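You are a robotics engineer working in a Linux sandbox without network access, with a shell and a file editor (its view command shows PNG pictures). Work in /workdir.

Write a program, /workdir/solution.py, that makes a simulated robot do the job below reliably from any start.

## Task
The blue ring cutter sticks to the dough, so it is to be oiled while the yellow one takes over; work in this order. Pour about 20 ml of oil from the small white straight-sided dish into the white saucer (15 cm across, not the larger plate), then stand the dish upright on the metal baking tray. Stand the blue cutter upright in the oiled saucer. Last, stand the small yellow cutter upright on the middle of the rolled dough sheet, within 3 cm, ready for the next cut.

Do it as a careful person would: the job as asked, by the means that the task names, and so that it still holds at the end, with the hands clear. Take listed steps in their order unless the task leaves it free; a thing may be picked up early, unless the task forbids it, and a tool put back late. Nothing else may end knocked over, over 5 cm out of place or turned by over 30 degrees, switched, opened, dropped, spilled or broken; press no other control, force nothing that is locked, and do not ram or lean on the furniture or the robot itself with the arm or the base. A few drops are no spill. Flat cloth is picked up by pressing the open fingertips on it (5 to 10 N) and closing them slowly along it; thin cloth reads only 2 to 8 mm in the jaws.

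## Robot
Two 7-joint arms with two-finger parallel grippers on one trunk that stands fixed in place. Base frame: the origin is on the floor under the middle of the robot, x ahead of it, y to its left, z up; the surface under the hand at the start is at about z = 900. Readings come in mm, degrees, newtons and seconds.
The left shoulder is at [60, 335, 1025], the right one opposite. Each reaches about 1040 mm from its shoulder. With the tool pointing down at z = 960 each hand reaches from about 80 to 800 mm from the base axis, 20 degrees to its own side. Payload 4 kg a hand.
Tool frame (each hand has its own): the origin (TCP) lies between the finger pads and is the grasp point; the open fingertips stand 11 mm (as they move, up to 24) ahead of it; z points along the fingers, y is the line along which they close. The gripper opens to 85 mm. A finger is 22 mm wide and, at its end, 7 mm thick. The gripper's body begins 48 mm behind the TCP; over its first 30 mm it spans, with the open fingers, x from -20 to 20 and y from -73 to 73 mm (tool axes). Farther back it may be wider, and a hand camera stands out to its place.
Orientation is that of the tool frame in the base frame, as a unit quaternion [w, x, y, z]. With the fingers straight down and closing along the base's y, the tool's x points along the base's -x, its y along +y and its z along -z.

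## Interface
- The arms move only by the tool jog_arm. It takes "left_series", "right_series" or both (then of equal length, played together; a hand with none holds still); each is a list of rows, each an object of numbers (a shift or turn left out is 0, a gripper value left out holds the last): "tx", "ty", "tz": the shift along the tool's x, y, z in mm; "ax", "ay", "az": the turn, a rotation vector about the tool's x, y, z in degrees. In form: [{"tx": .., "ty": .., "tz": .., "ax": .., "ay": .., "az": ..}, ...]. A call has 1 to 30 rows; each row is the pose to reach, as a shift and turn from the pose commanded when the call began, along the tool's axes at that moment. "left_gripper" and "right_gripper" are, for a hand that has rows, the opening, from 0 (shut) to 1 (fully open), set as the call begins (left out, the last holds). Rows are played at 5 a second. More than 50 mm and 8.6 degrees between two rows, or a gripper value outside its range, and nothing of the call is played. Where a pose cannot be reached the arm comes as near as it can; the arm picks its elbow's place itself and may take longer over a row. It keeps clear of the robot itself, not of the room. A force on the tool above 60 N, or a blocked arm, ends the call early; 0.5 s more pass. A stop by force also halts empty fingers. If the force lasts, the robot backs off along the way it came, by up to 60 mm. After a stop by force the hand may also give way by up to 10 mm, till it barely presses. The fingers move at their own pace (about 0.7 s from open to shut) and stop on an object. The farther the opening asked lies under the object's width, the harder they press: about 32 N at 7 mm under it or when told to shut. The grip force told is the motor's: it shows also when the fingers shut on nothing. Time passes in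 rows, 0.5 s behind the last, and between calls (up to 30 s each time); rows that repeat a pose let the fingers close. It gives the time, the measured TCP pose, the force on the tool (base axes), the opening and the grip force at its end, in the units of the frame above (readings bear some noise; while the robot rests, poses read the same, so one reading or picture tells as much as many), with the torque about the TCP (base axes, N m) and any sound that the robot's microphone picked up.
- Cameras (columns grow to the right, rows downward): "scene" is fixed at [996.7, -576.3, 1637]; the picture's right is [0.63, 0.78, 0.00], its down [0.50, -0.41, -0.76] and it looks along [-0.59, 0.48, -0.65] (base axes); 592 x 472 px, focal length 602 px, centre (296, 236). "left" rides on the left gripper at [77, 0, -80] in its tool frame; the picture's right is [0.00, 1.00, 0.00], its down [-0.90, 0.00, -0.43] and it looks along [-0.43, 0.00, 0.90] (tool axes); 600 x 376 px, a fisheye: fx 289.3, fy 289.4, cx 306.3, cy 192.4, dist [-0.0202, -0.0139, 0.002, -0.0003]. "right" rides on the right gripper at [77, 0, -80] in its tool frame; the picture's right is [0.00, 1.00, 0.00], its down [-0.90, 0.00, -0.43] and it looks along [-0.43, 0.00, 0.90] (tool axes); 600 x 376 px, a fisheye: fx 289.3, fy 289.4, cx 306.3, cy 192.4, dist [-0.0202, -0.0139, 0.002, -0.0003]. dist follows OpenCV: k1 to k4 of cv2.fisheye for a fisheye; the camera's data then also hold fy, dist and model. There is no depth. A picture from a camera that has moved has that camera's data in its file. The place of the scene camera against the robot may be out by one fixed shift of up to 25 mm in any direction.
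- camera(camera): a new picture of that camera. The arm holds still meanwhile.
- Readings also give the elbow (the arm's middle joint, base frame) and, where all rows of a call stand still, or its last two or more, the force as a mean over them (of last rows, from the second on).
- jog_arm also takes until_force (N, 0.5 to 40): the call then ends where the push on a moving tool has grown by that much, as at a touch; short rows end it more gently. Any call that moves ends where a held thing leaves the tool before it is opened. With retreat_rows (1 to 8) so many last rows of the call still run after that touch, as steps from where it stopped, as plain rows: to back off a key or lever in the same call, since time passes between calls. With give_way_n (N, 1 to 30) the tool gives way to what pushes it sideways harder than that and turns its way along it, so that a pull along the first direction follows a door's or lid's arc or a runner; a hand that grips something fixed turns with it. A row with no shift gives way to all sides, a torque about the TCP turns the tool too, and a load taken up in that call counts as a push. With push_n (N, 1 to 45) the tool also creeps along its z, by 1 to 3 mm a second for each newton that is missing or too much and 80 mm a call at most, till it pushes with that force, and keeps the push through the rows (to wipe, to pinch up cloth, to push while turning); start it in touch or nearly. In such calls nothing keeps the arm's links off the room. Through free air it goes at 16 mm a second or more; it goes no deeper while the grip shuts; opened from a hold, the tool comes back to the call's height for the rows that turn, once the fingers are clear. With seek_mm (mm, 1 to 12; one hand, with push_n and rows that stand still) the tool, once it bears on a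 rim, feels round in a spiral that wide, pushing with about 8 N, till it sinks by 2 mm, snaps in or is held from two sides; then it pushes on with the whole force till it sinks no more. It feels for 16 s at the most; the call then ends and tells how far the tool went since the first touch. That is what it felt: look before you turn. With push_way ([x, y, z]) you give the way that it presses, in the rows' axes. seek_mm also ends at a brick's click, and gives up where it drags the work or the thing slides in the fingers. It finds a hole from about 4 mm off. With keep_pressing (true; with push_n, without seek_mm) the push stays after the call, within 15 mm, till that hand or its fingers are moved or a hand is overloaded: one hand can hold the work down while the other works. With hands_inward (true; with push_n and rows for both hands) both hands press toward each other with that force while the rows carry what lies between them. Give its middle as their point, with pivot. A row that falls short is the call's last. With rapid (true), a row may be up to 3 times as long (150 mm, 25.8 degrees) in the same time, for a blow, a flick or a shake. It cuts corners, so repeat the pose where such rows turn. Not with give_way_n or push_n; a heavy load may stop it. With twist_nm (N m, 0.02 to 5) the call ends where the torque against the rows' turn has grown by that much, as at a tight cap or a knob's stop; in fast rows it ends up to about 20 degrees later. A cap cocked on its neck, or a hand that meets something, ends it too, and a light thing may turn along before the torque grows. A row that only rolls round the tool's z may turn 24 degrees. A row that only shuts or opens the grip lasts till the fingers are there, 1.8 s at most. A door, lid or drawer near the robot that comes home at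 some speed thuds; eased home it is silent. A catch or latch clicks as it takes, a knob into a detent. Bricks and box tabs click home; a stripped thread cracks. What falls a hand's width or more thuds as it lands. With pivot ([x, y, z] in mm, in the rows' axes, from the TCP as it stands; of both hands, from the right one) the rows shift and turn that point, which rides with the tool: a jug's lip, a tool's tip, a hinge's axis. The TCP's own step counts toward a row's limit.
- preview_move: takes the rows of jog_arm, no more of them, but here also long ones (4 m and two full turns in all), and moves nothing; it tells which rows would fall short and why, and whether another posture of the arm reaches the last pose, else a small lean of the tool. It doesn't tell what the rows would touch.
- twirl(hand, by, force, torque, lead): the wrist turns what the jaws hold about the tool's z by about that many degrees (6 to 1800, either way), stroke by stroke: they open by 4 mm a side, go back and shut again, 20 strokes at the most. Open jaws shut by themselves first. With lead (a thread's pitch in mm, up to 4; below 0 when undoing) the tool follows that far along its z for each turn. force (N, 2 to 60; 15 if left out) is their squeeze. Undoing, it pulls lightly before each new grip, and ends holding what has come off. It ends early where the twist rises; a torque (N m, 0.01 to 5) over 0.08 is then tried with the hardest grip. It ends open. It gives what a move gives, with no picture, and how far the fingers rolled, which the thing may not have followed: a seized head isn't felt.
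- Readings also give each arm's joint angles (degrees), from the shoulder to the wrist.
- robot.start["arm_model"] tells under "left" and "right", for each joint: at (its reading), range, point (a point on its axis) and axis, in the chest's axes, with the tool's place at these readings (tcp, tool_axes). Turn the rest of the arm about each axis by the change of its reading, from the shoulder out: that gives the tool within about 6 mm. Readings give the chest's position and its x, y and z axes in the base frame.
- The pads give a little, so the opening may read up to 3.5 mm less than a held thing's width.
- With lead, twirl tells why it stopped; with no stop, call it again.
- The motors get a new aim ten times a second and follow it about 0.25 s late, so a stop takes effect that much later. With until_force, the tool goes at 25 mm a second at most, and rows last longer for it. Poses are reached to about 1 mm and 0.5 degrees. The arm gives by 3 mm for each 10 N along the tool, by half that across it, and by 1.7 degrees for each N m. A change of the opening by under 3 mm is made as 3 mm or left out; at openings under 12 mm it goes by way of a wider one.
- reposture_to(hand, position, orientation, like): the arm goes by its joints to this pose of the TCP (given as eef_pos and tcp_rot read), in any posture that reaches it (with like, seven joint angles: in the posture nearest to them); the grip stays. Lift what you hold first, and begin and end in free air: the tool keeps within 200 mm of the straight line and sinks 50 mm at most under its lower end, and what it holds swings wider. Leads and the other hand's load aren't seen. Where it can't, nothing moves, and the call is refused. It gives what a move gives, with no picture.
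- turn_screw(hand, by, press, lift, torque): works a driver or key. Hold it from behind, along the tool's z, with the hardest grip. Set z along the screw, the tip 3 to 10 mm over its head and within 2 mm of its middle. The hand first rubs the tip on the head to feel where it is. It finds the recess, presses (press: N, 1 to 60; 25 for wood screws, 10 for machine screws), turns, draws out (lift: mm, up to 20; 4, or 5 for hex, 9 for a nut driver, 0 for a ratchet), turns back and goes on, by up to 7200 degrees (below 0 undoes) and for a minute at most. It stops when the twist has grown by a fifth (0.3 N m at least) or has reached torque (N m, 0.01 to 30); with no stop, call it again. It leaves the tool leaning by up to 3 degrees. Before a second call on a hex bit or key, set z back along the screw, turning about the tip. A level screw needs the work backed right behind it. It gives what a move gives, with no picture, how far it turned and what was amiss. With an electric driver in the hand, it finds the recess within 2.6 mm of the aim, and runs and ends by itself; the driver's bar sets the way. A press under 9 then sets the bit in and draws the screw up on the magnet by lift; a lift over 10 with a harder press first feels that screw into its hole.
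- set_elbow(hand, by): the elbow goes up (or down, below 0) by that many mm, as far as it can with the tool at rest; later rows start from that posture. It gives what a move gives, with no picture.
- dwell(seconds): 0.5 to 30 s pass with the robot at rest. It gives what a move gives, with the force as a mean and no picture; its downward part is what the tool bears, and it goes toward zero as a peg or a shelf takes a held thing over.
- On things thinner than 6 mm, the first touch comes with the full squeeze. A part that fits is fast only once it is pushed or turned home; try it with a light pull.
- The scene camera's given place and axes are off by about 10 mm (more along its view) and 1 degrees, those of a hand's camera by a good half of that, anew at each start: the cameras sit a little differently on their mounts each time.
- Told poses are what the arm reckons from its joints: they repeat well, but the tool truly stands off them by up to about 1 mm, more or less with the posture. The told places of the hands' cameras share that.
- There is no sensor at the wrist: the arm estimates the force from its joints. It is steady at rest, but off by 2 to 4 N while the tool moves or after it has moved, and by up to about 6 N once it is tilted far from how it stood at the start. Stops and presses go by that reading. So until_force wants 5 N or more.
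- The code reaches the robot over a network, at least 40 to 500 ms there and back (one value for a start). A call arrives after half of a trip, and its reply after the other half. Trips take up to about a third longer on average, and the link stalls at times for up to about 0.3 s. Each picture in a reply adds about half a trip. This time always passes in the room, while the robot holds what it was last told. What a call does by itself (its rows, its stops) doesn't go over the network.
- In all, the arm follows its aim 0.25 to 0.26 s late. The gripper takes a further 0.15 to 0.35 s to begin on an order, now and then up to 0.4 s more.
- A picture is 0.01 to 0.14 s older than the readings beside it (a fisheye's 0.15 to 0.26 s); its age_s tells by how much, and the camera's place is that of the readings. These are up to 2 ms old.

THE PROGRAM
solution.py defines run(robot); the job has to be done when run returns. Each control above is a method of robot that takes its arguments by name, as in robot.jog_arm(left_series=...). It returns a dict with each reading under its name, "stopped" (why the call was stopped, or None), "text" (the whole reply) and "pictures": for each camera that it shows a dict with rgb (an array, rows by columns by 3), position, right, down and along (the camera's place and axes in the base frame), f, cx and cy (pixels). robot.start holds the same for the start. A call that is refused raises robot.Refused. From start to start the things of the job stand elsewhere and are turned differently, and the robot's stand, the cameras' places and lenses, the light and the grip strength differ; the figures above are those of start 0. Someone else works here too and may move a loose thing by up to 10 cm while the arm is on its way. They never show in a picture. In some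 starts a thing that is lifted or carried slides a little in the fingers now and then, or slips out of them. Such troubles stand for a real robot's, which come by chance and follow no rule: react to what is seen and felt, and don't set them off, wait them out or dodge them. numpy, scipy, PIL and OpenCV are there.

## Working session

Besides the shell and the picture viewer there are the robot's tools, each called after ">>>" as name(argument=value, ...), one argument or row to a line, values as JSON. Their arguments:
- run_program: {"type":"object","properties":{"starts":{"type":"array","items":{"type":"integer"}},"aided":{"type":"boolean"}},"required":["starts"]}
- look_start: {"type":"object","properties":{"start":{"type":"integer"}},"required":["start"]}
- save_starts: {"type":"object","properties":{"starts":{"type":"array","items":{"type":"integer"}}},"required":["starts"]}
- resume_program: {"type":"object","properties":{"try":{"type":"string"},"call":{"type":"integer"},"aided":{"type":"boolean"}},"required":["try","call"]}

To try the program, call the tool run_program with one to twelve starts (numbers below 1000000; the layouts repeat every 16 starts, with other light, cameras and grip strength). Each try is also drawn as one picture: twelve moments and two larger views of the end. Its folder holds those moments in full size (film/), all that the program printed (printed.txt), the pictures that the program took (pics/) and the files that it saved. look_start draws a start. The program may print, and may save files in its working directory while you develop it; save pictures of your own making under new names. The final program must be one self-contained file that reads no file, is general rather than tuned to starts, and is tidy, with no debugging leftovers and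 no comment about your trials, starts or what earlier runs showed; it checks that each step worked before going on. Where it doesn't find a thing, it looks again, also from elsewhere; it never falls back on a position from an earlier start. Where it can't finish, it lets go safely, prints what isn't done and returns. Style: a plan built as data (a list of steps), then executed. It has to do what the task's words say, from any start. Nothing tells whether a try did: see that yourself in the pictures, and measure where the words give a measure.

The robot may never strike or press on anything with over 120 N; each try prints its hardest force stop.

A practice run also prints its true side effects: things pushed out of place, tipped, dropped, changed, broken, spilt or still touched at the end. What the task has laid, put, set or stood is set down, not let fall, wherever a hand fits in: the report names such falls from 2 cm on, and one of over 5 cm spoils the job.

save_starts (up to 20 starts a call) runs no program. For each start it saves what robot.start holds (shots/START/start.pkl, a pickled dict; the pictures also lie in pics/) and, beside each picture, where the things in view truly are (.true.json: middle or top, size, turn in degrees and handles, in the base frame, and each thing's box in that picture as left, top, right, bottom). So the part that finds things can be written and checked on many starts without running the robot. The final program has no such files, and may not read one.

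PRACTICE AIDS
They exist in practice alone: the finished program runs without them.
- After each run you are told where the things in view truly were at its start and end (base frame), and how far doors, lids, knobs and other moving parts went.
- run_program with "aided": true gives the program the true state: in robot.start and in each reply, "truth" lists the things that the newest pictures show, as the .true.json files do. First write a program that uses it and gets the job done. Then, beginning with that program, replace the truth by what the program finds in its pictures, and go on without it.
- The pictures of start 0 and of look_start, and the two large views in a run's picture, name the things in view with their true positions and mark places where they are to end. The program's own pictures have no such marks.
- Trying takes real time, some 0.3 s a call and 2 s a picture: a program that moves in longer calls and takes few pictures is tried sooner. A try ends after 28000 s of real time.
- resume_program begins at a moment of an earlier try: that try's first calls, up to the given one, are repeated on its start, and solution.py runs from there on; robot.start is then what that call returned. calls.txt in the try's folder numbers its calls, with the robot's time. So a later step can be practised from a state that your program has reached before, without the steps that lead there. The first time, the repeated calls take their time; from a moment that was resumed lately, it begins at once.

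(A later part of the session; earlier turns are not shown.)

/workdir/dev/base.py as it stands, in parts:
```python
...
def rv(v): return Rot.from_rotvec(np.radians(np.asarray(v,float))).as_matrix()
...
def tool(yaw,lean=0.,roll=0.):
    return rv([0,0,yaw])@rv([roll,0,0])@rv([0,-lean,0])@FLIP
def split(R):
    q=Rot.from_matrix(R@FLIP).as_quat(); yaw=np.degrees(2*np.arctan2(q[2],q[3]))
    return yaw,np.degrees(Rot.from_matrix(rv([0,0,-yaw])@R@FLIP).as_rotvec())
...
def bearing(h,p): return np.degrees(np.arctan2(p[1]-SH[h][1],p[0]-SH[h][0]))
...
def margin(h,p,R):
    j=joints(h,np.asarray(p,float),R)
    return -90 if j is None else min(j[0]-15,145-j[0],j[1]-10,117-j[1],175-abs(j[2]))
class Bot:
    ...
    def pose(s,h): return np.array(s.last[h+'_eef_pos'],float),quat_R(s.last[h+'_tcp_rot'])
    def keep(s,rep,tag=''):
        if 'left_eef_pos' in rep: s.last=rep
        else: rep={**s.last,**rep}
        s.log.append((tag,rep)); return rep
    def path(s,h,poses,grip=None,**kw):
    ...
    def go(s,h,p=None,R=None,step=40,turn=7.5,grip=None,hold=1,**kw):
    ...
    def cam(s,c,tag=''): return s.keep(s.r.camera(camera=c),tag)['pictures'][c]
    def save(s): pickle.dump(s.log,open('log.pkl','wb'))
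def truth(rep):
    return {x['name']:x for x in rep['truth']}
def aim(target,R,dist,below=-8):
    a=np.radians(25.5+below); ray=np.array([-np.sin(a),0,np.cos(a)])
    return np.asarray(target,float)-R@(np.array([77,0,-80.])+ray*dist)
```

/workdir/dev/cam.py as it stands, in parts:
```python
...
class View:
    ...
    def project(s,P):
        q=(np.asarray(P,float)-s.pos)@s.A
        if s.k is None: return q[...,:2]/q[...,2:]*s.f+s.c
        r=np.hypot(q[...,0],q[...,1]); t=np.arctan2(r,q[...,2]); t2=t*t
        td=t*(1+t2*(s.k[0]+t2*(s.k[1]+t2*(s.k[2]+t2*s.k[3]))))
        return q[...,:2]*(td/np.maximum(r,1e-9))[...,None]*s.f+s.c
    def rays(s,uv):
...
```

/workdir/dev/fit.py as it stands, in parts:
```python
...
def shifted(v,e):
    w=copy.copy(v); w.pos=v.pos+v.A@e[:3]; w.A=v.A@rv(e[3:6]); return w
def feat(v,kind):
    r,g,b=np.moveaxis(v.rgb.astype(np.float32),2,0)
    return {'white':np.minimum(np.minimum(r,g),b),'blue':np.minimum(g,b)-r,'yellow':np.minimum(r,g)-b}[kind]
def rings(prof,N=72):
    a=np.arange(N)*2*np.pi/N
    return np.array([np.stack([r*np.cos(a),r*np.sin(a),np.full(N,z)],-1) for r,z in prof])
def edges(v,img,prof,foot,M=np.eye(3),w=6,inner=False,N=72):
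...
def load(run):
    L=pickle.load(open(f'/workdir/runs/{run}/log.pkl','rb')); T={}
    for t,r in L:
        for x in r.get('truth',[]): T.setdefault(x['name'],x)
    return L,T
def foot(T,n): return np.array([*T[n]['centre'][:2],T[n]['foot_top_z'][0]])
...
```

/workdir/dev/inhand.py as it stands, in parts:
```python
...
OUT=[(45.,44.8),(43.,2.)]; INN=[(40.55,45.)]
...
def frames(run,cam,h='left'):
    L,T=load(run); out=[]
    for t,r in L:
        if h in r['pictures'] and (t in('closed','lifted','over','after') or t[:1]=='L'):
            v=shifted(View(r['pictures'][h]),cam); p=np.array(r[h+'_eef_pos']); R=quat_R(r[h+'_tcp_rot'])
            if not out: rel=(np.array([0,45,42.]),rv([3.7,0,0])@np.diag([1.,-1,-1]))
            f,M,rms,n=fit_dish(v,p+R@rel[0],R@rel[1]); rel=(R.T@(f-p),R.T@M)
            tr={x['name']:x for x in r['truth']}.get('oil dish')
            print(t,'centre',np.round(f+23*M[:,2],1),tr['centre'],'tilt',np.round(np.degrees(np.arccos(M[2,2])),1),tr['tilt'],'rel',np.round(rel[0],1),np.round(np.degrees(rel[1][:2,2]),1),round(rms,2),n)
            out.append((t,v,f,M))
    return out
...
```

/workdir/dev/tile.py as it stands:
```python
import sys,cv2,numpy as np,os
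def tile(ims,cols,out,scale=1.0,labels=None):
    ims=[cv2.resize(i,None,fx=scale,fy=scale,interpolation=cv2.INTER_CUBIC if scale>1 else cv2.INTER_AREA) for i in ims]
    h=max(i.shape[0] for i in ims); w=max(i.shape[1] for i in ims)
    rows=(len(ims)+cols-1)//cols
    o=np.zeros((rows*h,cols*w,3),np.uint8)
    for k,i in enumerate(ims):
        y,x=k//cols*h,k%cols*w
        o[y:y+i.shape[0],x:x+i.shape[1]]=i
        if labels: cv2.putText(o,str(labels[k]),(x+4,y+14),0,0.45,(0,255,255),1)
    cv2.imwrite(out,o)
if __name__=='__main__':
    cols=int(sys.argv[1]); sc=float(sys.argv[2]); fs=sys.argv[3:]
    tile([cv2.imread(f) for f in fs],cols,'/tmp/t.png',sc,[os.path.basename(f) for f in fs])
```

View /tmp/t.png

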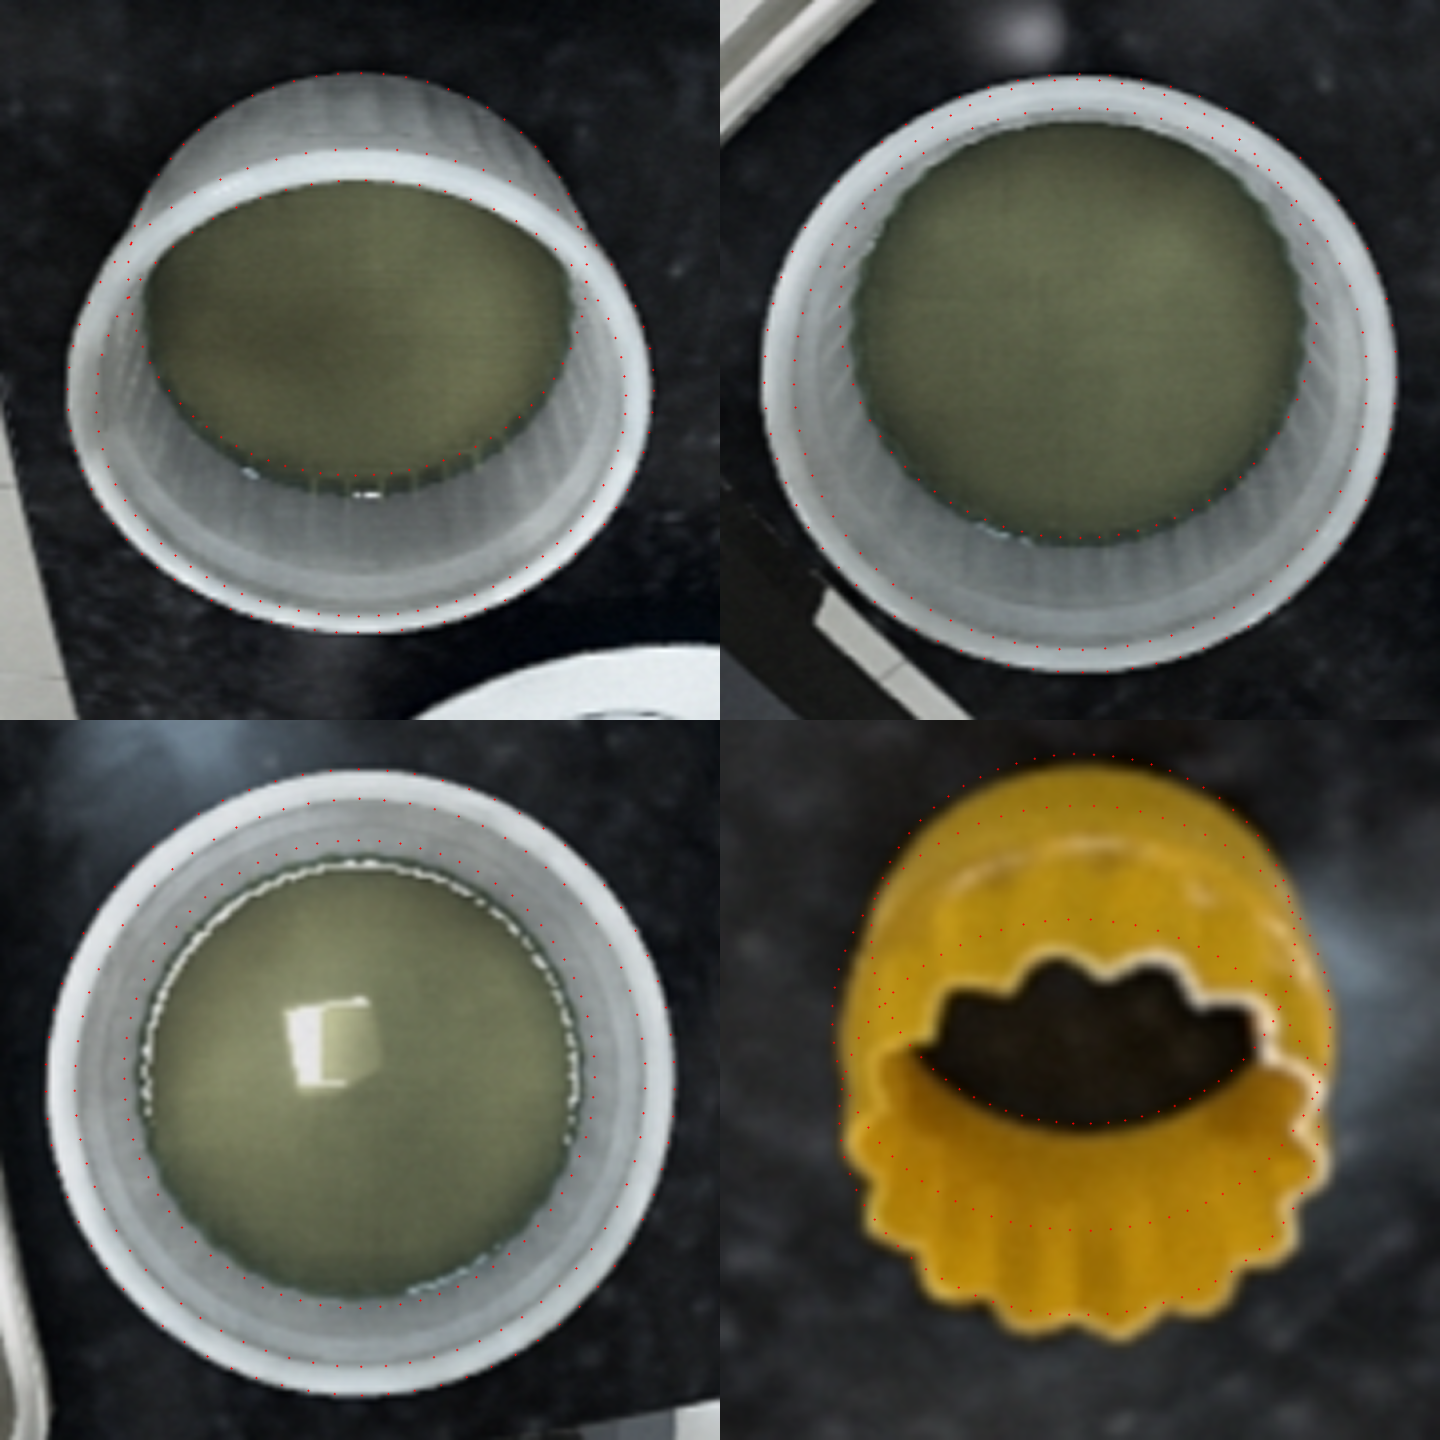

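```bash
cd /workdir/dev; python3 - <<'E'
s=open('fit.py').read()
s=s.replace("    for t,r in L:\n        for x in r.get('truth'","    last={}\n    for k,(t,r) in enumerate(L):\n        last={**last,**r}; L[k]=(t,last)\n        for x in r.get('truth'")
open('fit.py','w').write(s)
E
python3 inhand.py
```

```text
closed centre [383.9  58.5 923.7] [385.0, 59.0, 923.0] tilt 0.2 0 rel [ 1.9 37.5 46.3] [0.4 3.8] 0.25 178
lifted centre [383.6  58.3 951.8] [385.0, 59.0, 951.0] tilt 0.5 1 rel [ 2.  37.8 46.4] [0.2 3.6] 0.22 188
over centre [ 457.8 -135.3  953. ] [459.0, -134.0, 953.0] tilt 0.2 0 rel [ 2.3 37.4 47.7] [0.1 3.8] 0.25 160
L20 centre [ 457.5 -141.4  966.6] [459.0, -141.0, 966.0] tilt 19.8 20 rel [ 2.3 37.3 47.6] [0.  3.6] 0.27 172
L30 centre [ 457.8 -141.4  971.9] [459.0, -141.0, 972.0] tilt 29.7 30 rel [ 2.1 37.6 47.8] [0.1 3.6] 0.29 165
L34 centre [ 457.5 -141.4  972.6] [459.0, -141.0, 972.0] tilt 34.0 34 rel [ 2.2 37.4 47.9] [0.1 3.6] 0.28 157
L37 centre [ 457.9 -140.9  974.6] [459.0, -141.0, 974.0] tilt 36.8 37 rel [ 2.5 37.9 47.6] [-0.   3.4] 0.29 153
L40 centre [ 457.3 -140.2  975.7] [459.0, -140.0, 975.0] tilt 39.8 40 rel [ 2.3 37.6 47.6] [0.1 3.5] 0.3 155
L43 centre [ 457.8 -139.2  976.1] [459.0, -139.0, 976.0] tilt 42.9 43 rel [ 2.4 37.8 48. ] [0.1 3.4] 0.3 157
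L46 centre [ 457.1 -139.9  976.1] [458.0, -139.0, 977.0] tilt 45.8 46 rel [ 2.2 37.8 49. ] [-0.1  3.8] 0.37 161
L49 centre [ 457.9 -138.2  977.8] [459.0, -139.0, 977.0] tilt 49.0 49 rel [ 2.4 37.9 47.8] [0.2 3.4] 0.31 171
L52 centre [ 457.1 -136.8  978. ] [459.0, -137.0, 978.0] tilt 51.5 52 rel [ 2.4 37.8 47.6] [0.  3.5] 0.29 175
L55 centre [ 457.5 -136.2  978.6] [459.0, -137.0, 978.0] tilt 54.9 55 rel [ 2.3 38.1 47.5] [0.1 3.4] 0.26 176
after centre [ 457.8 -135.5  953.8] [459.0, -135.0, 953.0] tilt 0.7 0 rel [ 2.7 37.7 47.4] [0.  3.5] 0.25 168
```

View /tmp/t.png

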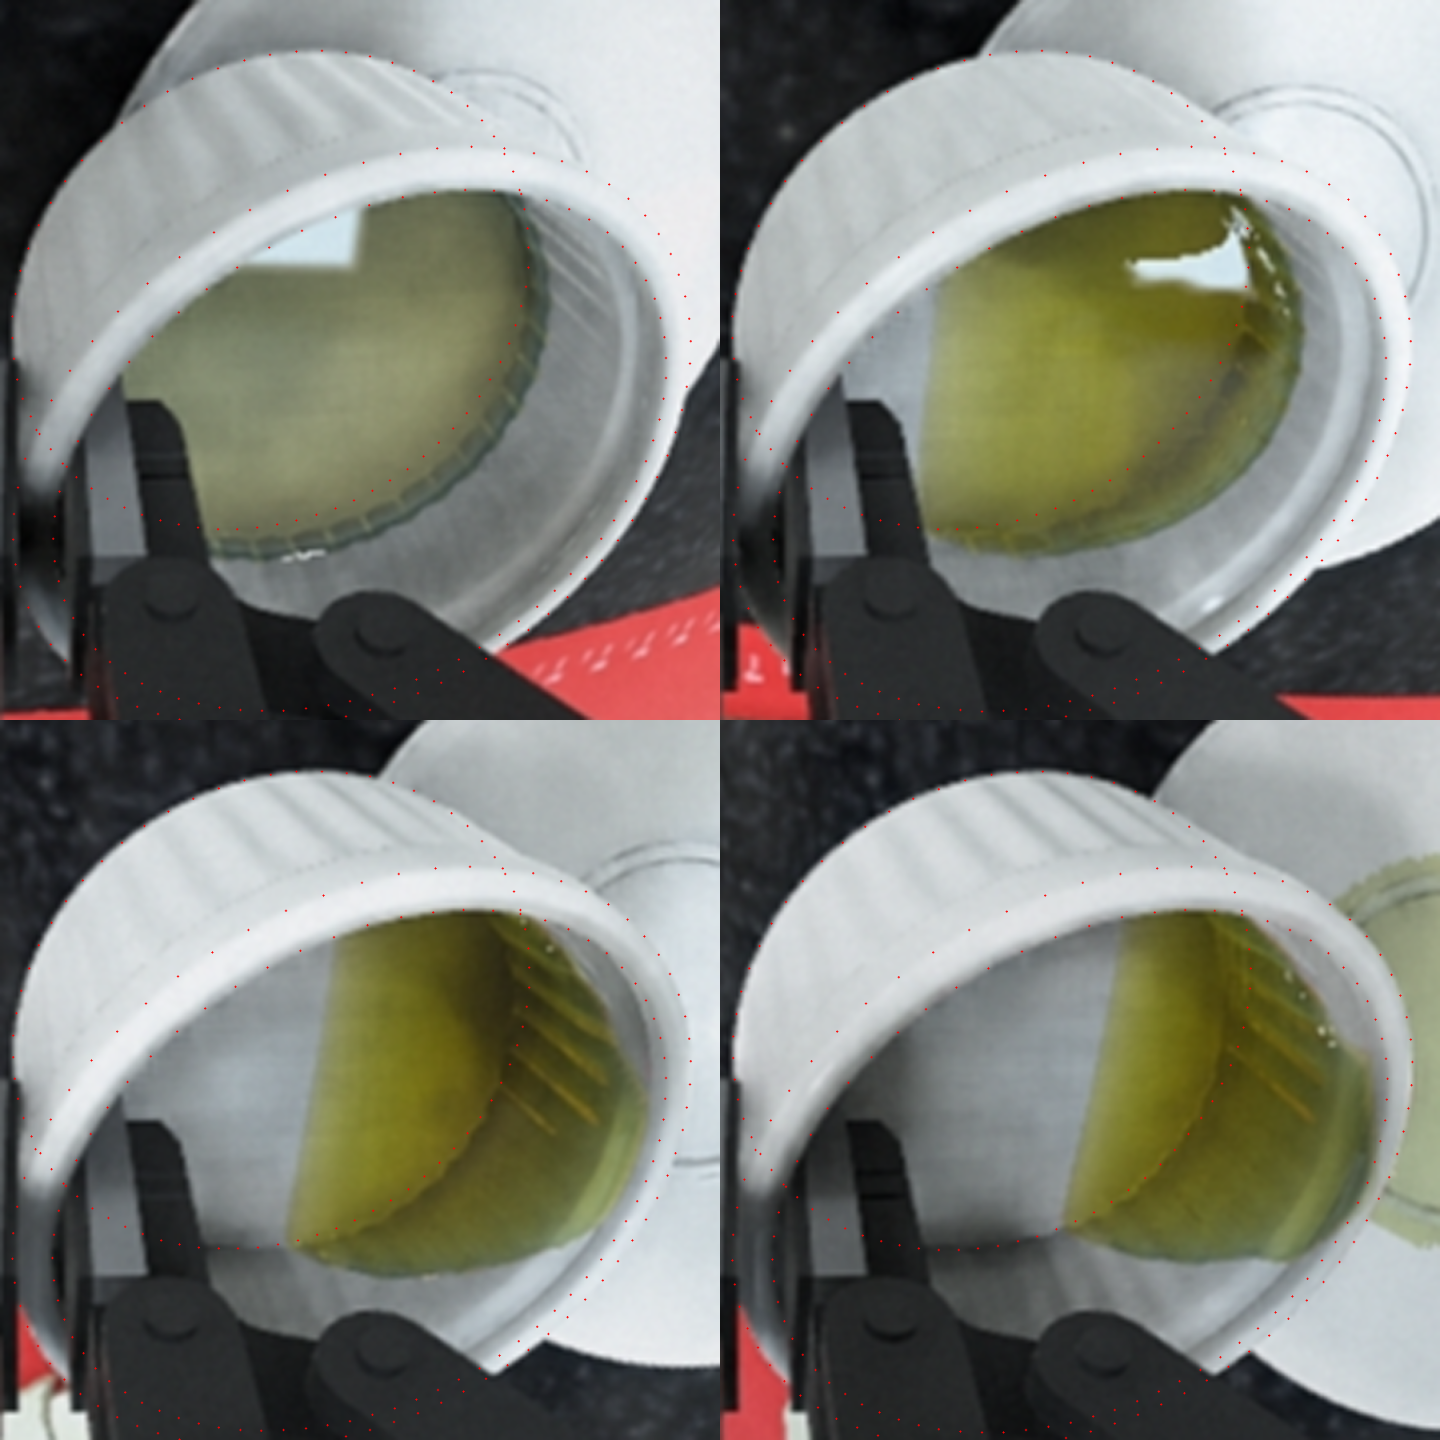

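```bash
cd /workdir/dev; cat > cav.py <<'E'
from inhand import *
from tile import tile
F=pickle.load(open('F5.pkl','rb'))
def chroma(v):
    x=cv2.GaussianBlur(v.rgb.astype(np.float32),(0,0),.7)+8
    return np.log((x[...,0]+x[...,1])/2/x[...,2])
def cast(v,f,M,uv,c):
    o=M.T@(v.pos-f); d=v.rays(uv)@M
    z0,r0,k=c[:3]
    a=d[:,0]**2+d[:,1]**2-k*k*d[:,2]**2; R0=r0+k*(o[2]-z0)
    b=o[0]*d[:,0]+o[1]*d[:,1]-k*d[:,2]*R0; cc=o[0]**2+o[1]**2-R0**2
    t=(-b+np.sqrt(np.maximum(b*b-a*cc,0)))/a; tf=(z0-o[2])/d[:,2]
    return o+d*np.minimum(t,tf)[:,None], tf<t
def vol(level,up,c):
    z0,r0,k=c[:3]; z=np.linspace(z0,45,400); z=(z[1:]+z[:-1])/2; r=r0+k*(z-z0); r=np.where(z>36,np.maximum(r,40),r)
    s=np.clip((level-z*up[2])/max(np.hypot(*up[:2]),1e-3)/r,-1,1)
    return (r*r*(np.pi-np.arccos(s)+s*np.sqrt(1-s*s))).sum()*(45-z0)/399/1000
def boundary(v,f,M,thr=.10):
    ch=chroma(v); K=4
    big=cv2.resize(ch[140:320,300:510],None,fx=K,fy=K,interpolation=cv2.INTER_CUBIC)
    m=(big>thr-.04).astype(np.uint8); cs,_=cv2.findContours(m,cv2.RETR_EXTERNAL,cv2.CHAIN_APPROX_NONE)
    u0=(v.project(f+M@[0,0,12])-[300,140])*K
    cs=max(cs,key=lambda c:cv2.contourArea(c)*(np.linalg.norm(c.mean((0,1))-u0)<70*K))[:,0]
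    uv=(cs[::4]+.5)/K-.5+[300,140]
    o=M.T@(v.pos-f); d=v.rays(uv)@M; q=o+d*((45-o[2])/d[:,2])[:,None]
    return uv[(np.hypot(q[:,0],q[:,1])<38.5)&(uv[:,0]>366)]
if __name__=='__main__':
    fr=[(t,v,f,M,boundary(v,f,M)) for t,v,f,M in F if t[0]=='L' and t!='L46']
    c=np.array([9,36.5,.05]); lev=np.array([np.median(cast(v,f,M,uv,c)[0]@M[2]) for t,v,f,M,uv in fr])
    def res(x,wv):
        o=[]
        for (t,v,f,M,uv),l in zip(fr,x[3:]):
            P,fl=cast(v,f,M,uv,x); r=(P@M[2]-l)*(P[:,2]<33); o.append(r/(1+(r/.5)**2)**.4)
        V=np.array([vol(l,M[2],x) for (t,v,f,M,uv),l in zip(fr,x[3:])])
        return np.concatenate(o+[(V[:6]-V[:6].mean())*wv])
    for wv in (0,3):
        s=least_squares(res,np.r_[c,lev],args=(wv,)); x=s.x; print(np.round(x[:3],3),np.std(s.fun))
        for (t,v,f,M,uv),l in zip(fr,x[3:]):
            P,fl=cast(v,f,M,uv,x); h=P@M[2]; lip=45.5*M[2,2]-41*np.hypot(*M[2,:2])
            print(t,'V',round(vol(l,M[2],x),1),'floor',round(np.median(h[fl])-l,2),'wall',round(np.median(h[~fl&(P[:,2]<33)])-l,2),'over lip',round(l-lip,2))
    for t,v,f,M in F:
        if t[0]!='L':
            uv=boundary(v,f,M); P,fl=cast(v,f,M,uv,x); l=np.median(P@M[2]); print(t,round(l,2),round(vol(l,M[2],x),1))
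    ims=[]
    for (t,v,f,M,uv),l in list(zip(fr,x[3:]))[::2]:
        im=cv2.resize(v.rgb[150:310,340:510],None,fx=3,fy=3,interpolation=cv2.INTER_CUBIC)[...,::-1].copy()
        r=cast(v,f,M,uv,x)[0]@M[2]-l
        for q,e in zip(uv,r): cv2.circle(im,tuple(np.round((q-[340,150]+.5)*3-.5).astype(int)),1,(0,0,255) if e>.4 else (255,0,0) if e<-.4 else (0,255,0),-1)
        ims.append(im)
    tile(ims,3,'/tmp/t.png')
E
python3 cav.py
```

```text
[ 7.4260e+00  3.9596e+01 -3.1000e-02] 0.2479773293690337
L20 V 30.0 floor nan wall 0.01 over lip -17.08
L30 V 30.1 floor -0.25 wall 0.21 over lip -10.39
L34 V 30.5 floor -0.2 wall 0.39 over lip -7.54
L37 V 31.1 floor 0.09 wall -0.08 over lip -5.61
L40 V 31.0 floor 0.06 wall -0.01 over lip -3.87
L43 V 32.1 floor 0.06 wall -0.19 over lip -1.65
L49 V 27.4 floor -0.01 wall -0.08 over lip 0.06
L52 V 25.7 floor 0.1 wall -0.84 over lip 0.71
L55 V 22.9 floor 0.1 wall -0.93 over lip 1.36
[ 7.2980e+00  3.9604e+01 -3.2000e-02] 0.2577567845076745
L20 V 30.9 floor nan wall -0.11 over lip -16.96
L30 V 30.8 floor -0.5 wall 0.1 over lip -10.28
L34 V 30.9 floor -0.34 wall 0.38 over lip -7.52
L37 V 31.2 floor 0.06 wall 0.02 over lip -5.71
L40 V 31.1 floor -0.01 wall 0.06 over lip -3.94
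L43 V 31.6 floor 0.2 wall 0.09 over lip -1.92
L49 V 27.4 floor -0.07 wall 0.0 over lip -0.02
L52 V 25.5 floor 0.11 wall -0.7 over lip 0.57
L55 V 22.7 floor 0.12 wall -0.77 over lip 1.21
closed 11.63 21.3
lifted 11.62 21.2
over 12.21 24.1
after 10.05 13.5
numpy/_core/fromnumeric.py:3860: RuntimeWarning: Mean of empty slice.
  return _methods._mean(a, axis=axis, dtype=dtype,
numpy/_core/_methods.py:144: RuntimeWarning: invalid value encountered in scalar divide
  ret = ret.dtype.type(ret / rcount)
```

```bash
cd /workdir; cat > dev/e5.py <<'E'
def run(robot):
    b=Bot(robot)
    T=truth(robot.start)
    C={k:np.array(v['centre']) for k,v in T.items()}
    park={'left':[330,560,1180],'right':[330,-560,1180]}
    for h in ('left','right'):
        p,R=b.pose(h); b.go(h,p+[0,0,0],tool(bearing(h,p)+(-90 if h=='left' else 90))); b.go(h,park[h],tool(bearing(h,park[h]),10))
    def views(h,name,specs,tag):
        for k,(rel,lean,dist) in enumerate(specs):
            c=C[name]; R=tool(bearing(h,c)+rel,lean); p=aim(c,R,dist)
            if margin(h,p,R)<3: print('skip',name,rel,lean,margin(h,p,R)); continue
            q,_=b.pose(h)
            if k==0: b.go(h,[q[0],q[1],max(q[2],1020)],grip=1)
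            b.go(h,p,R,hold=2); b.cam(h,f'{name}|{h}|{k}|{tag}')
            for n,v in truth(b.log[-1][1]).items(): C[n]=np.array(v['centre'])
    h='left'
    def survey(tag):
        views(h,'saucer',[(-100,-10,200),(-30,25,170),(30,25,220),(100,-10,180)],tag)
        views(h,'oil dish',[(120,-10,170),(40,20,160),(-40,5,160),(-120,-10,170)],tag)
    survey(0)
    for stage,angles in enumerate([(25,32,38,42,46,50,54),(32,42,50,55,58,61,64,67),(42,55,65,70,75,80,85,92)]):
        d=C['oil dish']; sa=C['saucer']; foot=np.array([d[0],d[1],900.])
        rel=np.array([0,38.,47.5])
        def tcp(foot,R): return foot-R@rel
        def pour(yaw,th):
            R=tool(yaw,0,th-3.7); M=rv([0,0,yaw])@rv([th,0,0]); lip=np.array([sa[0],sa[1],930+46*np.cos(np.radians(min(th,85)))])
            return tcp(lip-M@[0,-45,46],R),R
        yp=max(range(-180,180,10),key=lambda y:min(margin(h,*pour(y,t)) for t in range(0,96,8)))
        print('pour yaw',yp,min(margin(h,*pour(yp,t)) for t in range(0,96,8)))
        R0=tool(yp,0,-3.7)
        for k in range(3):
            g=tcp(foot,R0)+[0,0,-1.5]
            b.go(h,g+[0,0,60],R0,grip=0.3); b.cam(h,f'pre|{stage}')
            b.go(h,g,R0,step=15,hold=2)
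            b.go(h,g,R0,grip=0,hold=4); b.cam(h,f'closed|{stage}')
            r=b.go(h,g+[0,0,31],R0,step=4,hold=3); b.cam(h,f'lifted|{stage}')
            t=truth(b.log[-1][1])['oil dish']; print(r[h+'_eef_pos'],t['centre'],t['tilt'])
            if r[h+'_opening']>2: break
            foot[:2]=t['centre'][:2]
        b.go(h,*pour(yp,0),step=10); b.keep(robot.dwell(seconds=2)); b.cam(h,f'over|{stage}')
        th=0
        for nt in angles:
            n=int(np.ceil((nt-th)/1.5)); b.path(h,[pour(yp,a) for a in np.linspace(th,nt,n+1)[1:]]); th=nt
            for k,w in enumerate((0,1.5,2.5)):
                if w: b.keep(robot.dwell(seconds=w))
                b.cam(h,f'L{th}|{stage}|{k}')
            t=truth(b.log[-1][1]).get('oil dish'); print(th,t['centre'],t['tilt'],b.last[h+'_joint angles'])
        b.path(h,[pour(yp,a) for a in np.linspace(th,0,int(th/2.5)+1)[1:]])
        b.keep(robot.dwell(seconds=2)); b.cam(h,f'after|{stage}')
        b.go(h,g+[0,0,31],R0,step=12)
        b.go(h,g+[0,0,-8],R0,step=4,until_force=5)
        b.go(h,grip=0.3,hold=4); b.go(h,g+[0,0,70])
        survey(stage+1)
    b.save()
E
cat dev/base.py dev/e5.py > solution.py; cat > dev/brief.sh <<'E'
E
```

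```text
(no output)
```

>>> run_program(
  starts=[5,7],
  aided=true,
)

```text
start 5: the program ran to its end; ended at 433 s after 271 calls; force stops 0; side effects: none; picture: runs/007_start5/film.png
truly, at the start (base frame, mm): oil dish middle [420.0, 0.0, 923.0], turned -90.0 degrees; saucer middle [421.0, -134.0, 910.0], turned 90.0 degrees; baking tray middle [405.0, 270.0, 909.0], turned -90.0 degrees; round dough cutter middle [652.0, -132.0, 925.0], turned -83.0 degrees; small dough cutter middle [457.0, -393.0, 917.0], turned -97.0 degrees; dough sheet middle [739.0, -166.0, 904.0]; dough scrap middle [602.0, -245.0, 904.0]; dough round middle [624.0, -204.0, 906.0]; dough round middle [634.0, -264.0, 905.0]
truly, at the end (base frame, mm): oil dish middle [420.0, 1.0, 923.0], turned -88.0 degrees; saucer middle [421.0, -134.0, 910.0], turned 90.0 degrees; baking tray middle [405.0, 270.0, 909.0], turned -90.0 degrees; round dough cutter middle [652.0, -132.0, 925.0], turned -83.0 degrees; small dough cutter middle [457.0, -393.0, 917.0], turned -97.0 degrees; dough sheet middle [739.0, -166.0, 904.0]; dough round middle [624.0, -204.0, 906.0]; dough scrap middle [602.0, -245.0, 904.0]; dough round middle [634.0, -264.0, 905.0]; silicone baking mat middle [800.0, -150.0, 900.0], its own corners [[549.0, 200.0, 900.0], [548.0, -500.0, 900.0], [1051.0, -500.0, 900.0], [1052.0, 200.0, 900.0]], 99% lying open; large dough cutter middle [610.0, -750.0, 917.0], turned -40.0 degrees
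truly, parts that move: top left chest drawer slides from 0 (shut) to 475 (open) mm: 0 at the start, 0 to 0 on the way, 0 at the end
9.0, 59.6, 22.5]
42 [468.0, -126.0, 977.0] 42 [85.8, 39.2, 40.7, 74.8, 12.3, 57.0, 18.8]
46 [467.0, -126.0, 978.0] 46 [89.7, 39.7, 43.3, 77.6, 15.6, 54.4, 14.9]
50 [465.0, -125.0, 979.0] 50 [93.4, 40.7, 46.0, 79.8, 18.6, 52.7, 11.1]
54 [464.0, -127.0, 980.0] 54 [97.2, 42.2, 49.0, 82.2, 21.6, 50.6, 6.6]
STOP stopped in row 10 (left hand): the force on the tool changed by as much as was asked; the commanded pose now lies on the row's line, as far along as the tool got
left go [460.4   7.1 935.4] err [-0.3 -0.5  8.6] 0.11 q [48.0, 34.7, 18.6, 78.7, -13.7, 71.3, 52.5] model [ 79.  69. -44.] t 135.7
pour yaw -80 23.106297014218505
[460.5, 6.0, 974.3] [420.0, -1.0, 953.0] 0
32 [470.0, -125.0, 974.0] 32 [80.3, 41.2, 44.0, 67.9, -3.7, 64.0, 33.0]
42 [468.0, -126.0, 977.0] 42 [90.1, 41.5, 50.1, 75.2, 3.7, 56.1, 25.0]
50 [466.0, -127.0, 979.0] 50 [94.6, 41.3, 48.2, 80.1, 16.9, 52.0, 11.9]
55 [464.0, -125.0, 980.0] 54 [96.2, 41.6, 46.0, 82.4, 25.4, 51.5, 3.7]
58 [463.0, -127.0, 981.0] 58 [97.0, 41.7, 43.9, 84.0, 32.1, 51.3, -3.5]
61 [461.0, -127.0, 980.0] 61 [96.3, 41.2, 39.4, 85.6, 39.9, 52.5, -10.3]
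64 [460.0, -127.0, 980.0] 64 [96.7, 42.0, 37.5, 86.3, 44.8, 54.2, -15.6]
67 [458.0, -128.0, 980.0] 67 [95.5, 41.9, 32.6, 87.7, 51.9, 56.7, -22.8]
STOP stopped in row 10 (left hand): the force on the tool changed by as much as was asked; the commanded pose now lies on the row's line, as far along as the tool got
left go [460.4   6.1 935.4] err [0.1 0.6 8.9] 0.2 q [36.0, 34.5, -2.1, 77.7, -1.6, 70.4, 43.0] model [ 79.  69. -44.] t 264.7
pour yaw -80 23.106297014218505
[460.9, 7.1, 974.2] [420.0, 0.0, 953.0] 1
42 [468.0, -125.0, 977.0] 42 [84.3, 38.6, 37.2, 74.7, 15.3, 57.7, 16.8]
55 [465.0, -126.0, 979.0] 55 [96.4, 41.6, 46.0, 82.7, 25.8, 51.1, 3.0]
65 [460.0, -127.0, 980.0] 65 [96.3, 41.8, 35.9, 86.8, 47.1, 54.8, -17.8]
70 [458.0, -127.0, 979.0] 70 [95.8, 42.9, 30.8, 88.9, 56.6, 58.5, -27.9]
75 [454.0, -128.0, 979.0] 75 [95.2, 44.7, 26.7, 89.5, 62.7, 63.4, -34.3]
80 [452.0, -129.0, 977.0] 80 [94.1, 46.5, 22.1, 90.8, 69.2, 68.3, -40.8]
85 [447.0, -128.0, 976.0] 85 [93.2, 49.2, 17.9, 91.2, 74.1, 74.5, -46.7]
92 [442.0, -131.0, 979.0] 92 [92.3, 52.9, 13.9, 91.3, 79.4, 82.1, -52.6]
STOP stopped in row 10 (left hand): the force on the tool changed by as much as was asked; the commanded pose now lies on the row's line, as far along as the tool got
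left go [460.4   7.1 935.4] err [ 0.   0.6 10. ] 0.35 q [24.3, 36.5, -22.4, 77.1, 10.5, 71.3, 33.7] model [ 79.  69. -44.] t 399.1

start 7: the program ran to its end; ended at 474 s after 270 calls; force stops 0; side effects: none; picture: runs/007_start7/film.png
truly, at the start (base frame, mm): oil dish middle [459.0, 12.0, 923.0], turned 89.0 degrees; saucer middle [457.0, -142.0, 910.0], turned 91.0 degrees; baking tray middle [405.0, 270.0, 909.0], turned -90.0 degrees; round dough cutter middle [652.0, -132.0, 925.0], turned -83.0 degrees; small dough cutter middle [473.0, -291.0, 917.0], turned -109.0 degrees; dough sheet middle [739.0, -166.0, 904.0]; dough scrap middle [602.0, -245.0, 904.0]; dough round middle [634.0, -264.0, 905.0]; dough round middle [624.0, -204.0, 906.0]; rolling pin middle [780.0, 290.0, 928.0], turned 2.0 degrees
truly, at the end (base frame, mm): oil dish middle [458.0, 13.0, 923.0], turned 85.0 degrees; saucer middle [457.0, -142.0, 910.0], turned 91.0 degrees; baking tray middle [405.0, 270.0, 909.0], turned -90.0 degrees; round dough cutter middle [652.0, -132.0, 925.0], turned -83.0 degrees; small dough cutter middle [473.0, -291.0, 917.0], turned -109.0 degrees; dough sheet middle [739.0, -166.0, 904.0]; dough round middle [624.0, -204.0, 906.0]; dough scrap middle [602.0, -245.0, 904.0]; dough round middle [634.0, -264.0, 905.0]; silicone baking mat middle [800.0, -150.0, 900.0], its own corners [[549.0, 200.0, 900.0], [548.0, -500.0, 900.0], [1051.0, -500.0, 900.0], [1052.0, 200.0, 900.0]], 99% lying open; rolling pin middle [780.0, 290.0, 928.0], turned 2.0 degrees; large dough cutter middle [610.0, -750.0, 917.0], turned -40.0 degrees
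 18.2, 78.2, 3.4]
42 [498.0, -117.0, 977.0] 42 [72.4, 46.1, 25.2, 56.1, 20.7, 77.6, 1.4]
46 [497.0, -118.0, 979.0] 46 [75.2, 46.9, 27.0, 57.2, 23.4, 77.4, -1.5]
50 [496.0, -118.0, 980.0] 50 [77.6, 48.1, 28.6, 57.8, 26.0, 77.5, -3.6]
54 [494.0, -119.0, 980.0] 54 [80.5, 49.0, 30.3, 59.7, 29.0, 76.6, -6.5]
STOP stopped in row 10 (left hand): the force on the tool changed by as much as was asked; the commanded pose now lies on the row's line, as far along as the tool got
left go [494.5  32.5 935.4] err [ 0.3 -0.2  8.2] 0.32 q [36.2, 35.4, 6.9, 76.2, -7.8, 70.8, 32.0] model [ 77.  69. -29.] t 146.9
pour yaw -60 15.080519234789719
[494.4, 32.4, 974.7] [458.0, 13.0, 954.0] 1
32 [499.0, -116.0, 975.0] 32 [67.7, 45.6, 27.4, 53.2, 8.7, 78.7, 9.9]
42 [498.0, -117.0, 979.0] 42 [74.7, 47.1, 31.6, 55.6, 15.6, 77.4, 4.2]
50 [496.0, -119.0, 980.0] 50 [80.6, 49.0, 35.2, 58.6, 21.3, 75.7, -1.3]
55 [494.0, -119.0, 980.0] 55 [83.6, 50.4, 37.2, 60.1, 24.4, 75.3, -4.3]
58 [493.0, -120.0, 981.0] 58 [85.0, 51.9, 38.3, 59.7, 25.8, 76.1, -5.9]
61 [492.0, -121.0, 981.0] 61 [87.0, 53.1, 39.6, 60.9, 27.8, 75.6, -7.9]
64 [490.0, -122.0, 981.0] 63 [88.2, 54.5, 40.5, 60.7, 28.9, 76.3, -9.5]
67 [489.0, -122.0, 981.0] 67 [90.0, 56.1, 41.8, 61.6, 30.9, 76.1, -11.2]
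STOP stopped in row 10 (left hand): the force on the tool changed by as much as was asked; the commanded pose now lies on the row's line, as far along as the tool got
left go [494.5  32.5 935.4] err [0.  0.3 7.9] 0.27 q [39.1, 35.4, 12.3, 76.7, -11.2, 70.8, 35.0] model [ 77.  69. -29.] t 288.4
pour yaw -60 15.080519234789719
[493.4, 33.1, 975.0] [457.0, 13.0, 954.0] 0
42 [498.0, -117.0, 978.0] 42 [76.4, 47.6, 35.4, 56.2, 13.0, 76.6, 5.4]
55 [494.0, -120.0, 981.0] 55 [84.9, 51.4, 40.9, 59.6, 21.2, 75.1, -2.4]
65 [490.0, -122.0, 980.0] 65 [90.8, 56.4, 46.3, 61.3, 25.4, 74.8, -7.8]
70 [487.0, -123.0, 981.0] 70 [93.0, 58.7, 47.9, 61.9, 27.5, 75.1, -10.3]
75 [485.0, -125.0, 979.0] 75 [94.9, 62.1, 49.7, 61.9, 29.7, 76.1, -13.2]
80 [482.0, -126.0, 978.0] 80 [96.6, 65.3, 51.2, 62.1, 31.8, 76.9, -15.4]
85 [479.0, -128.0, 976.0] 85 [97.8, 68.5, 52.4, 61.5, 33.4, 78.1, -17.3]
92 [474.0, -131.0, 980.0] 92 [99.5, 73.1, 54.5, 61.0, 35.9, 80.1, -20.4]
STOP stopped in row 10 (left hand): the force on the tool changed by as much as was asked; the commanded pose now lies on the row's line, as far along as the tool got
left go [493.5  33.5 935.4] err [ 0.1 -0.6  8.3] 0.12 q [42.1, 35.5, 16.9, 77.0, -13.5, 71.2, 36.7] model [ 77.  69. -29.] t 436.2
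```

```bash
cd /workdir/dev; cat > /tmp/a.py <<'E'
import sys; sys.path.insert(0,'/workdir/dev')
from fit import *; from tile import tile
L,T=load('007_start5'); ims=[];lab=[]
for want in ('oil dish|left|1|%d','oil dish|left|3|%d','saucer|left|1|%d'):
  for s in range(4):
    for t,r in L:
        if t==want%s:
            n=t.split('|')[0]; v=View(r['pictures']['left']); u=v.project(T[n]['centre']); h=110 if 'dish' in n else 140
            ims.append(cv2.resize(cv2.getRectSubPix(v.rgb,(2*h,2*h),tuple(map(float,u))),(400,400),interpolation=cv2.INTER_CUBIC)[...,::-1]); lab.append(t)
tile(ims,4,'/tmp/t.png',1,lab)
E
python3 /tmp/a.py
```

```text
(no output)
```

View /tmp/t.png

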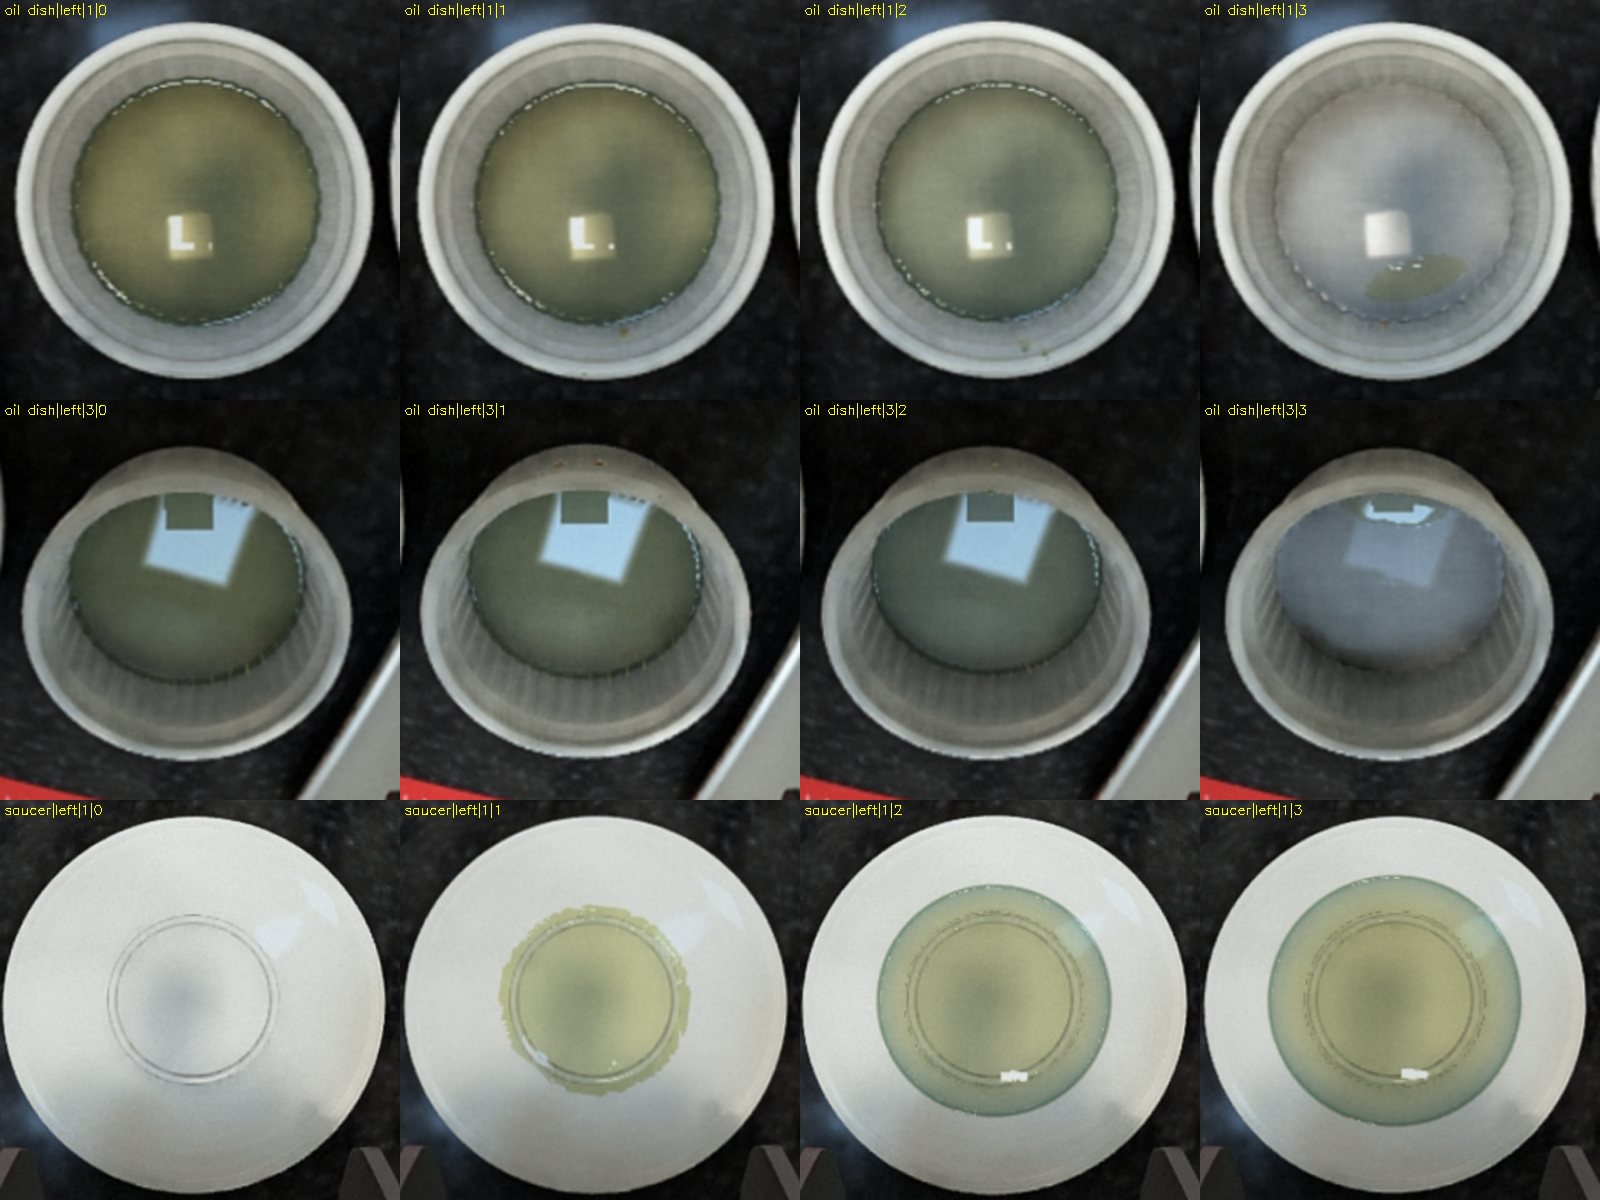

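```bash
cd /workdir/dev; cat > lev.py <<'E'
from inhand import *
from tile import tile
SAU=[(74.8,19.3)]
def calib2(L,T,h):
    D=[(t.split('|')[0],int(t.split('|')[3]),View(r['pictures'][h]),{x['name']:x for x in r['truth']}) for t,r in L if t.count('|')==3]
    D=[(n,s,v,feat(v,'white'),foot(tr,n)) for n,s,v,tr in D]
    x=np.zeros(6+10)
    key=lambda n,s: 6 if n=='saucer' else 8+2*s
    for w in (14,7,4,3):
        obs=[]
        for n,s,v,im,f in D:
            for prof,inn in ([(SAU,0)] if n=='saucer' else [(OUT,0),(INN,1)]):
                if inn and w>5: continue
                k=key(n,s); obs.append((v,k,f,rings(prof).reshape(-1,3))+edges(shifted(v,x),im,prof,f+[*x[k:k+2],0],w=w,inner=inn))
        def res(x):
            r=np.concatenate([((shifted(v,x).project(P[i]+f+[*x[k:k+2],0])-e)*n).sum(1) for v,k,f,P,i,e,n,s in obs]); s=np.concatenate([o[-1] for o in obs])
            return np.r_[np.clip(s/25,0,1)*r/(1+(r/(w/5))**2)**.35,x[:3]/1,x[3:6]/.15,x[6:]/.3]
        s=least_squares(res,x,max_nfev=10); x=s.x
    print('cam',np.round(x,2),np.std(s.fun))
    return x[:6],[(n,s,shifted(v,x),f+[*x[key(n,s):key(n,s)+2],0]) for n,s,v,im,f in D]
def own(v,f,prof):
    x=np.zeros(3)
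    for w in (3,2):
        i,e,n,s=edges(v,feat(v,'white'),prof,f+x,w=w); P=rings(prof).reshape(-1,3)[i]
        x=least_squares(lambda x:((v.project(P+f+x)-e)*n).sum(1),x,loss='cauchy',f_scale=.4).x
    return f+x
def oilring(views,x0,n):
    x=np.array(x0,float)
    for w in (7,4,3):
        obs=[]
        for v,f in views:
            i,e,nn,s=edges(v,-np.log(feat(v,'white')+15)*100,[tuple(x)],f,w=w,N=120)
            o=v.pos-f; d=v.rays(e); q=o+d*((45-o[2])/d[:,2])[:,None]; k=(np.hypot(q[:,0],q[:,1])<38.5)|(n=='saucer')
            obs.append((v,f,i[k],e[k],nn[k]))
        res=lambda x:np.concatenate([((v.project(rings([x],120)[0][i]+f)-e)*nn).sum(1) for v,f,i,e,nn in obs])
        s=least_squares(res,x,loss='cauchy',f_scale=.4); x=s.x
    return np.round(x,2),round(float(np.median(abs(s.fun))),2)
if __name__=='__main__':
  for run in ('007_start5','007_start7'):
    L,T=load(run); cam,D=calib2(L,T,'left'); pickle.dump(cam,open(f'cam_{run}.pkl','wb'))
    D=[(n,s,v,own(v,f,SAU if n=='saucer' else OUT)) for n,s,v,f in D]
    for st in range(4):
        print(st,'dish',oilring([(v,f) for n,s,v,f in D if n!='saucer' and s==st],(37,[16,13,11,9][st]),'dish'),
          'saucer',oilring([(v,f) for n,s,v,f in D if n=='saucer' and s==st],([31,38,46,50][st],[9,11,13,13][st]),'saucer'))
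    pickle.dump(D,open(f'D_{run}.pkl','wb'))
E
python3 lev.py
```

```text
cam [ 2.   -3.18 10.2  -0.5   0.19  0.16  0.26 -1.49  0.23 -1.26 -0.22 -0.65
  0.37 -1.56  0.1  -1.37] 0.43383966704254884
0 dish (array([38.1 , 14.93]), 0.32) saucer (array([31.62,  6.51]), 0.12)
1 dish (array([38.11, 12.72]), 0.33) saucer (array([37.35,  9.22]), 0.58)
2 dish (array([38.2 ,  9.37]), 0.31) saucer (array([46.02, 10.88]), 0.08)
3 dish (array([38.5 ,  7.39]), 0.66) saucer (array([49.92, 12.32]), 0.07)
cam [ 2.56 -0.08 -0.92 -0.53 -0.    0.08 -2.24 -0.8  -2.14 -0.72 -2.22 -0.25
 -1.54 -0.52 -2.2  -0.17] 0.41818089080262555
0 dish (array([37.97, 15.24]), 0.3) saucer (array([31.6 ,  6.64]), 0.17)
1 dish (array([37.96, 13.05]), 0.28) saucer (array([37.11,  9.02]), 0.65)
2 dish (array([38.03,  9.72]), 0.26) saucer (array([46.13, 10.87]), 0.09)
3 dish (array([38.37,  7.51]), 0.49) saucer (array([49.98, 12.25]), 0.09)
```

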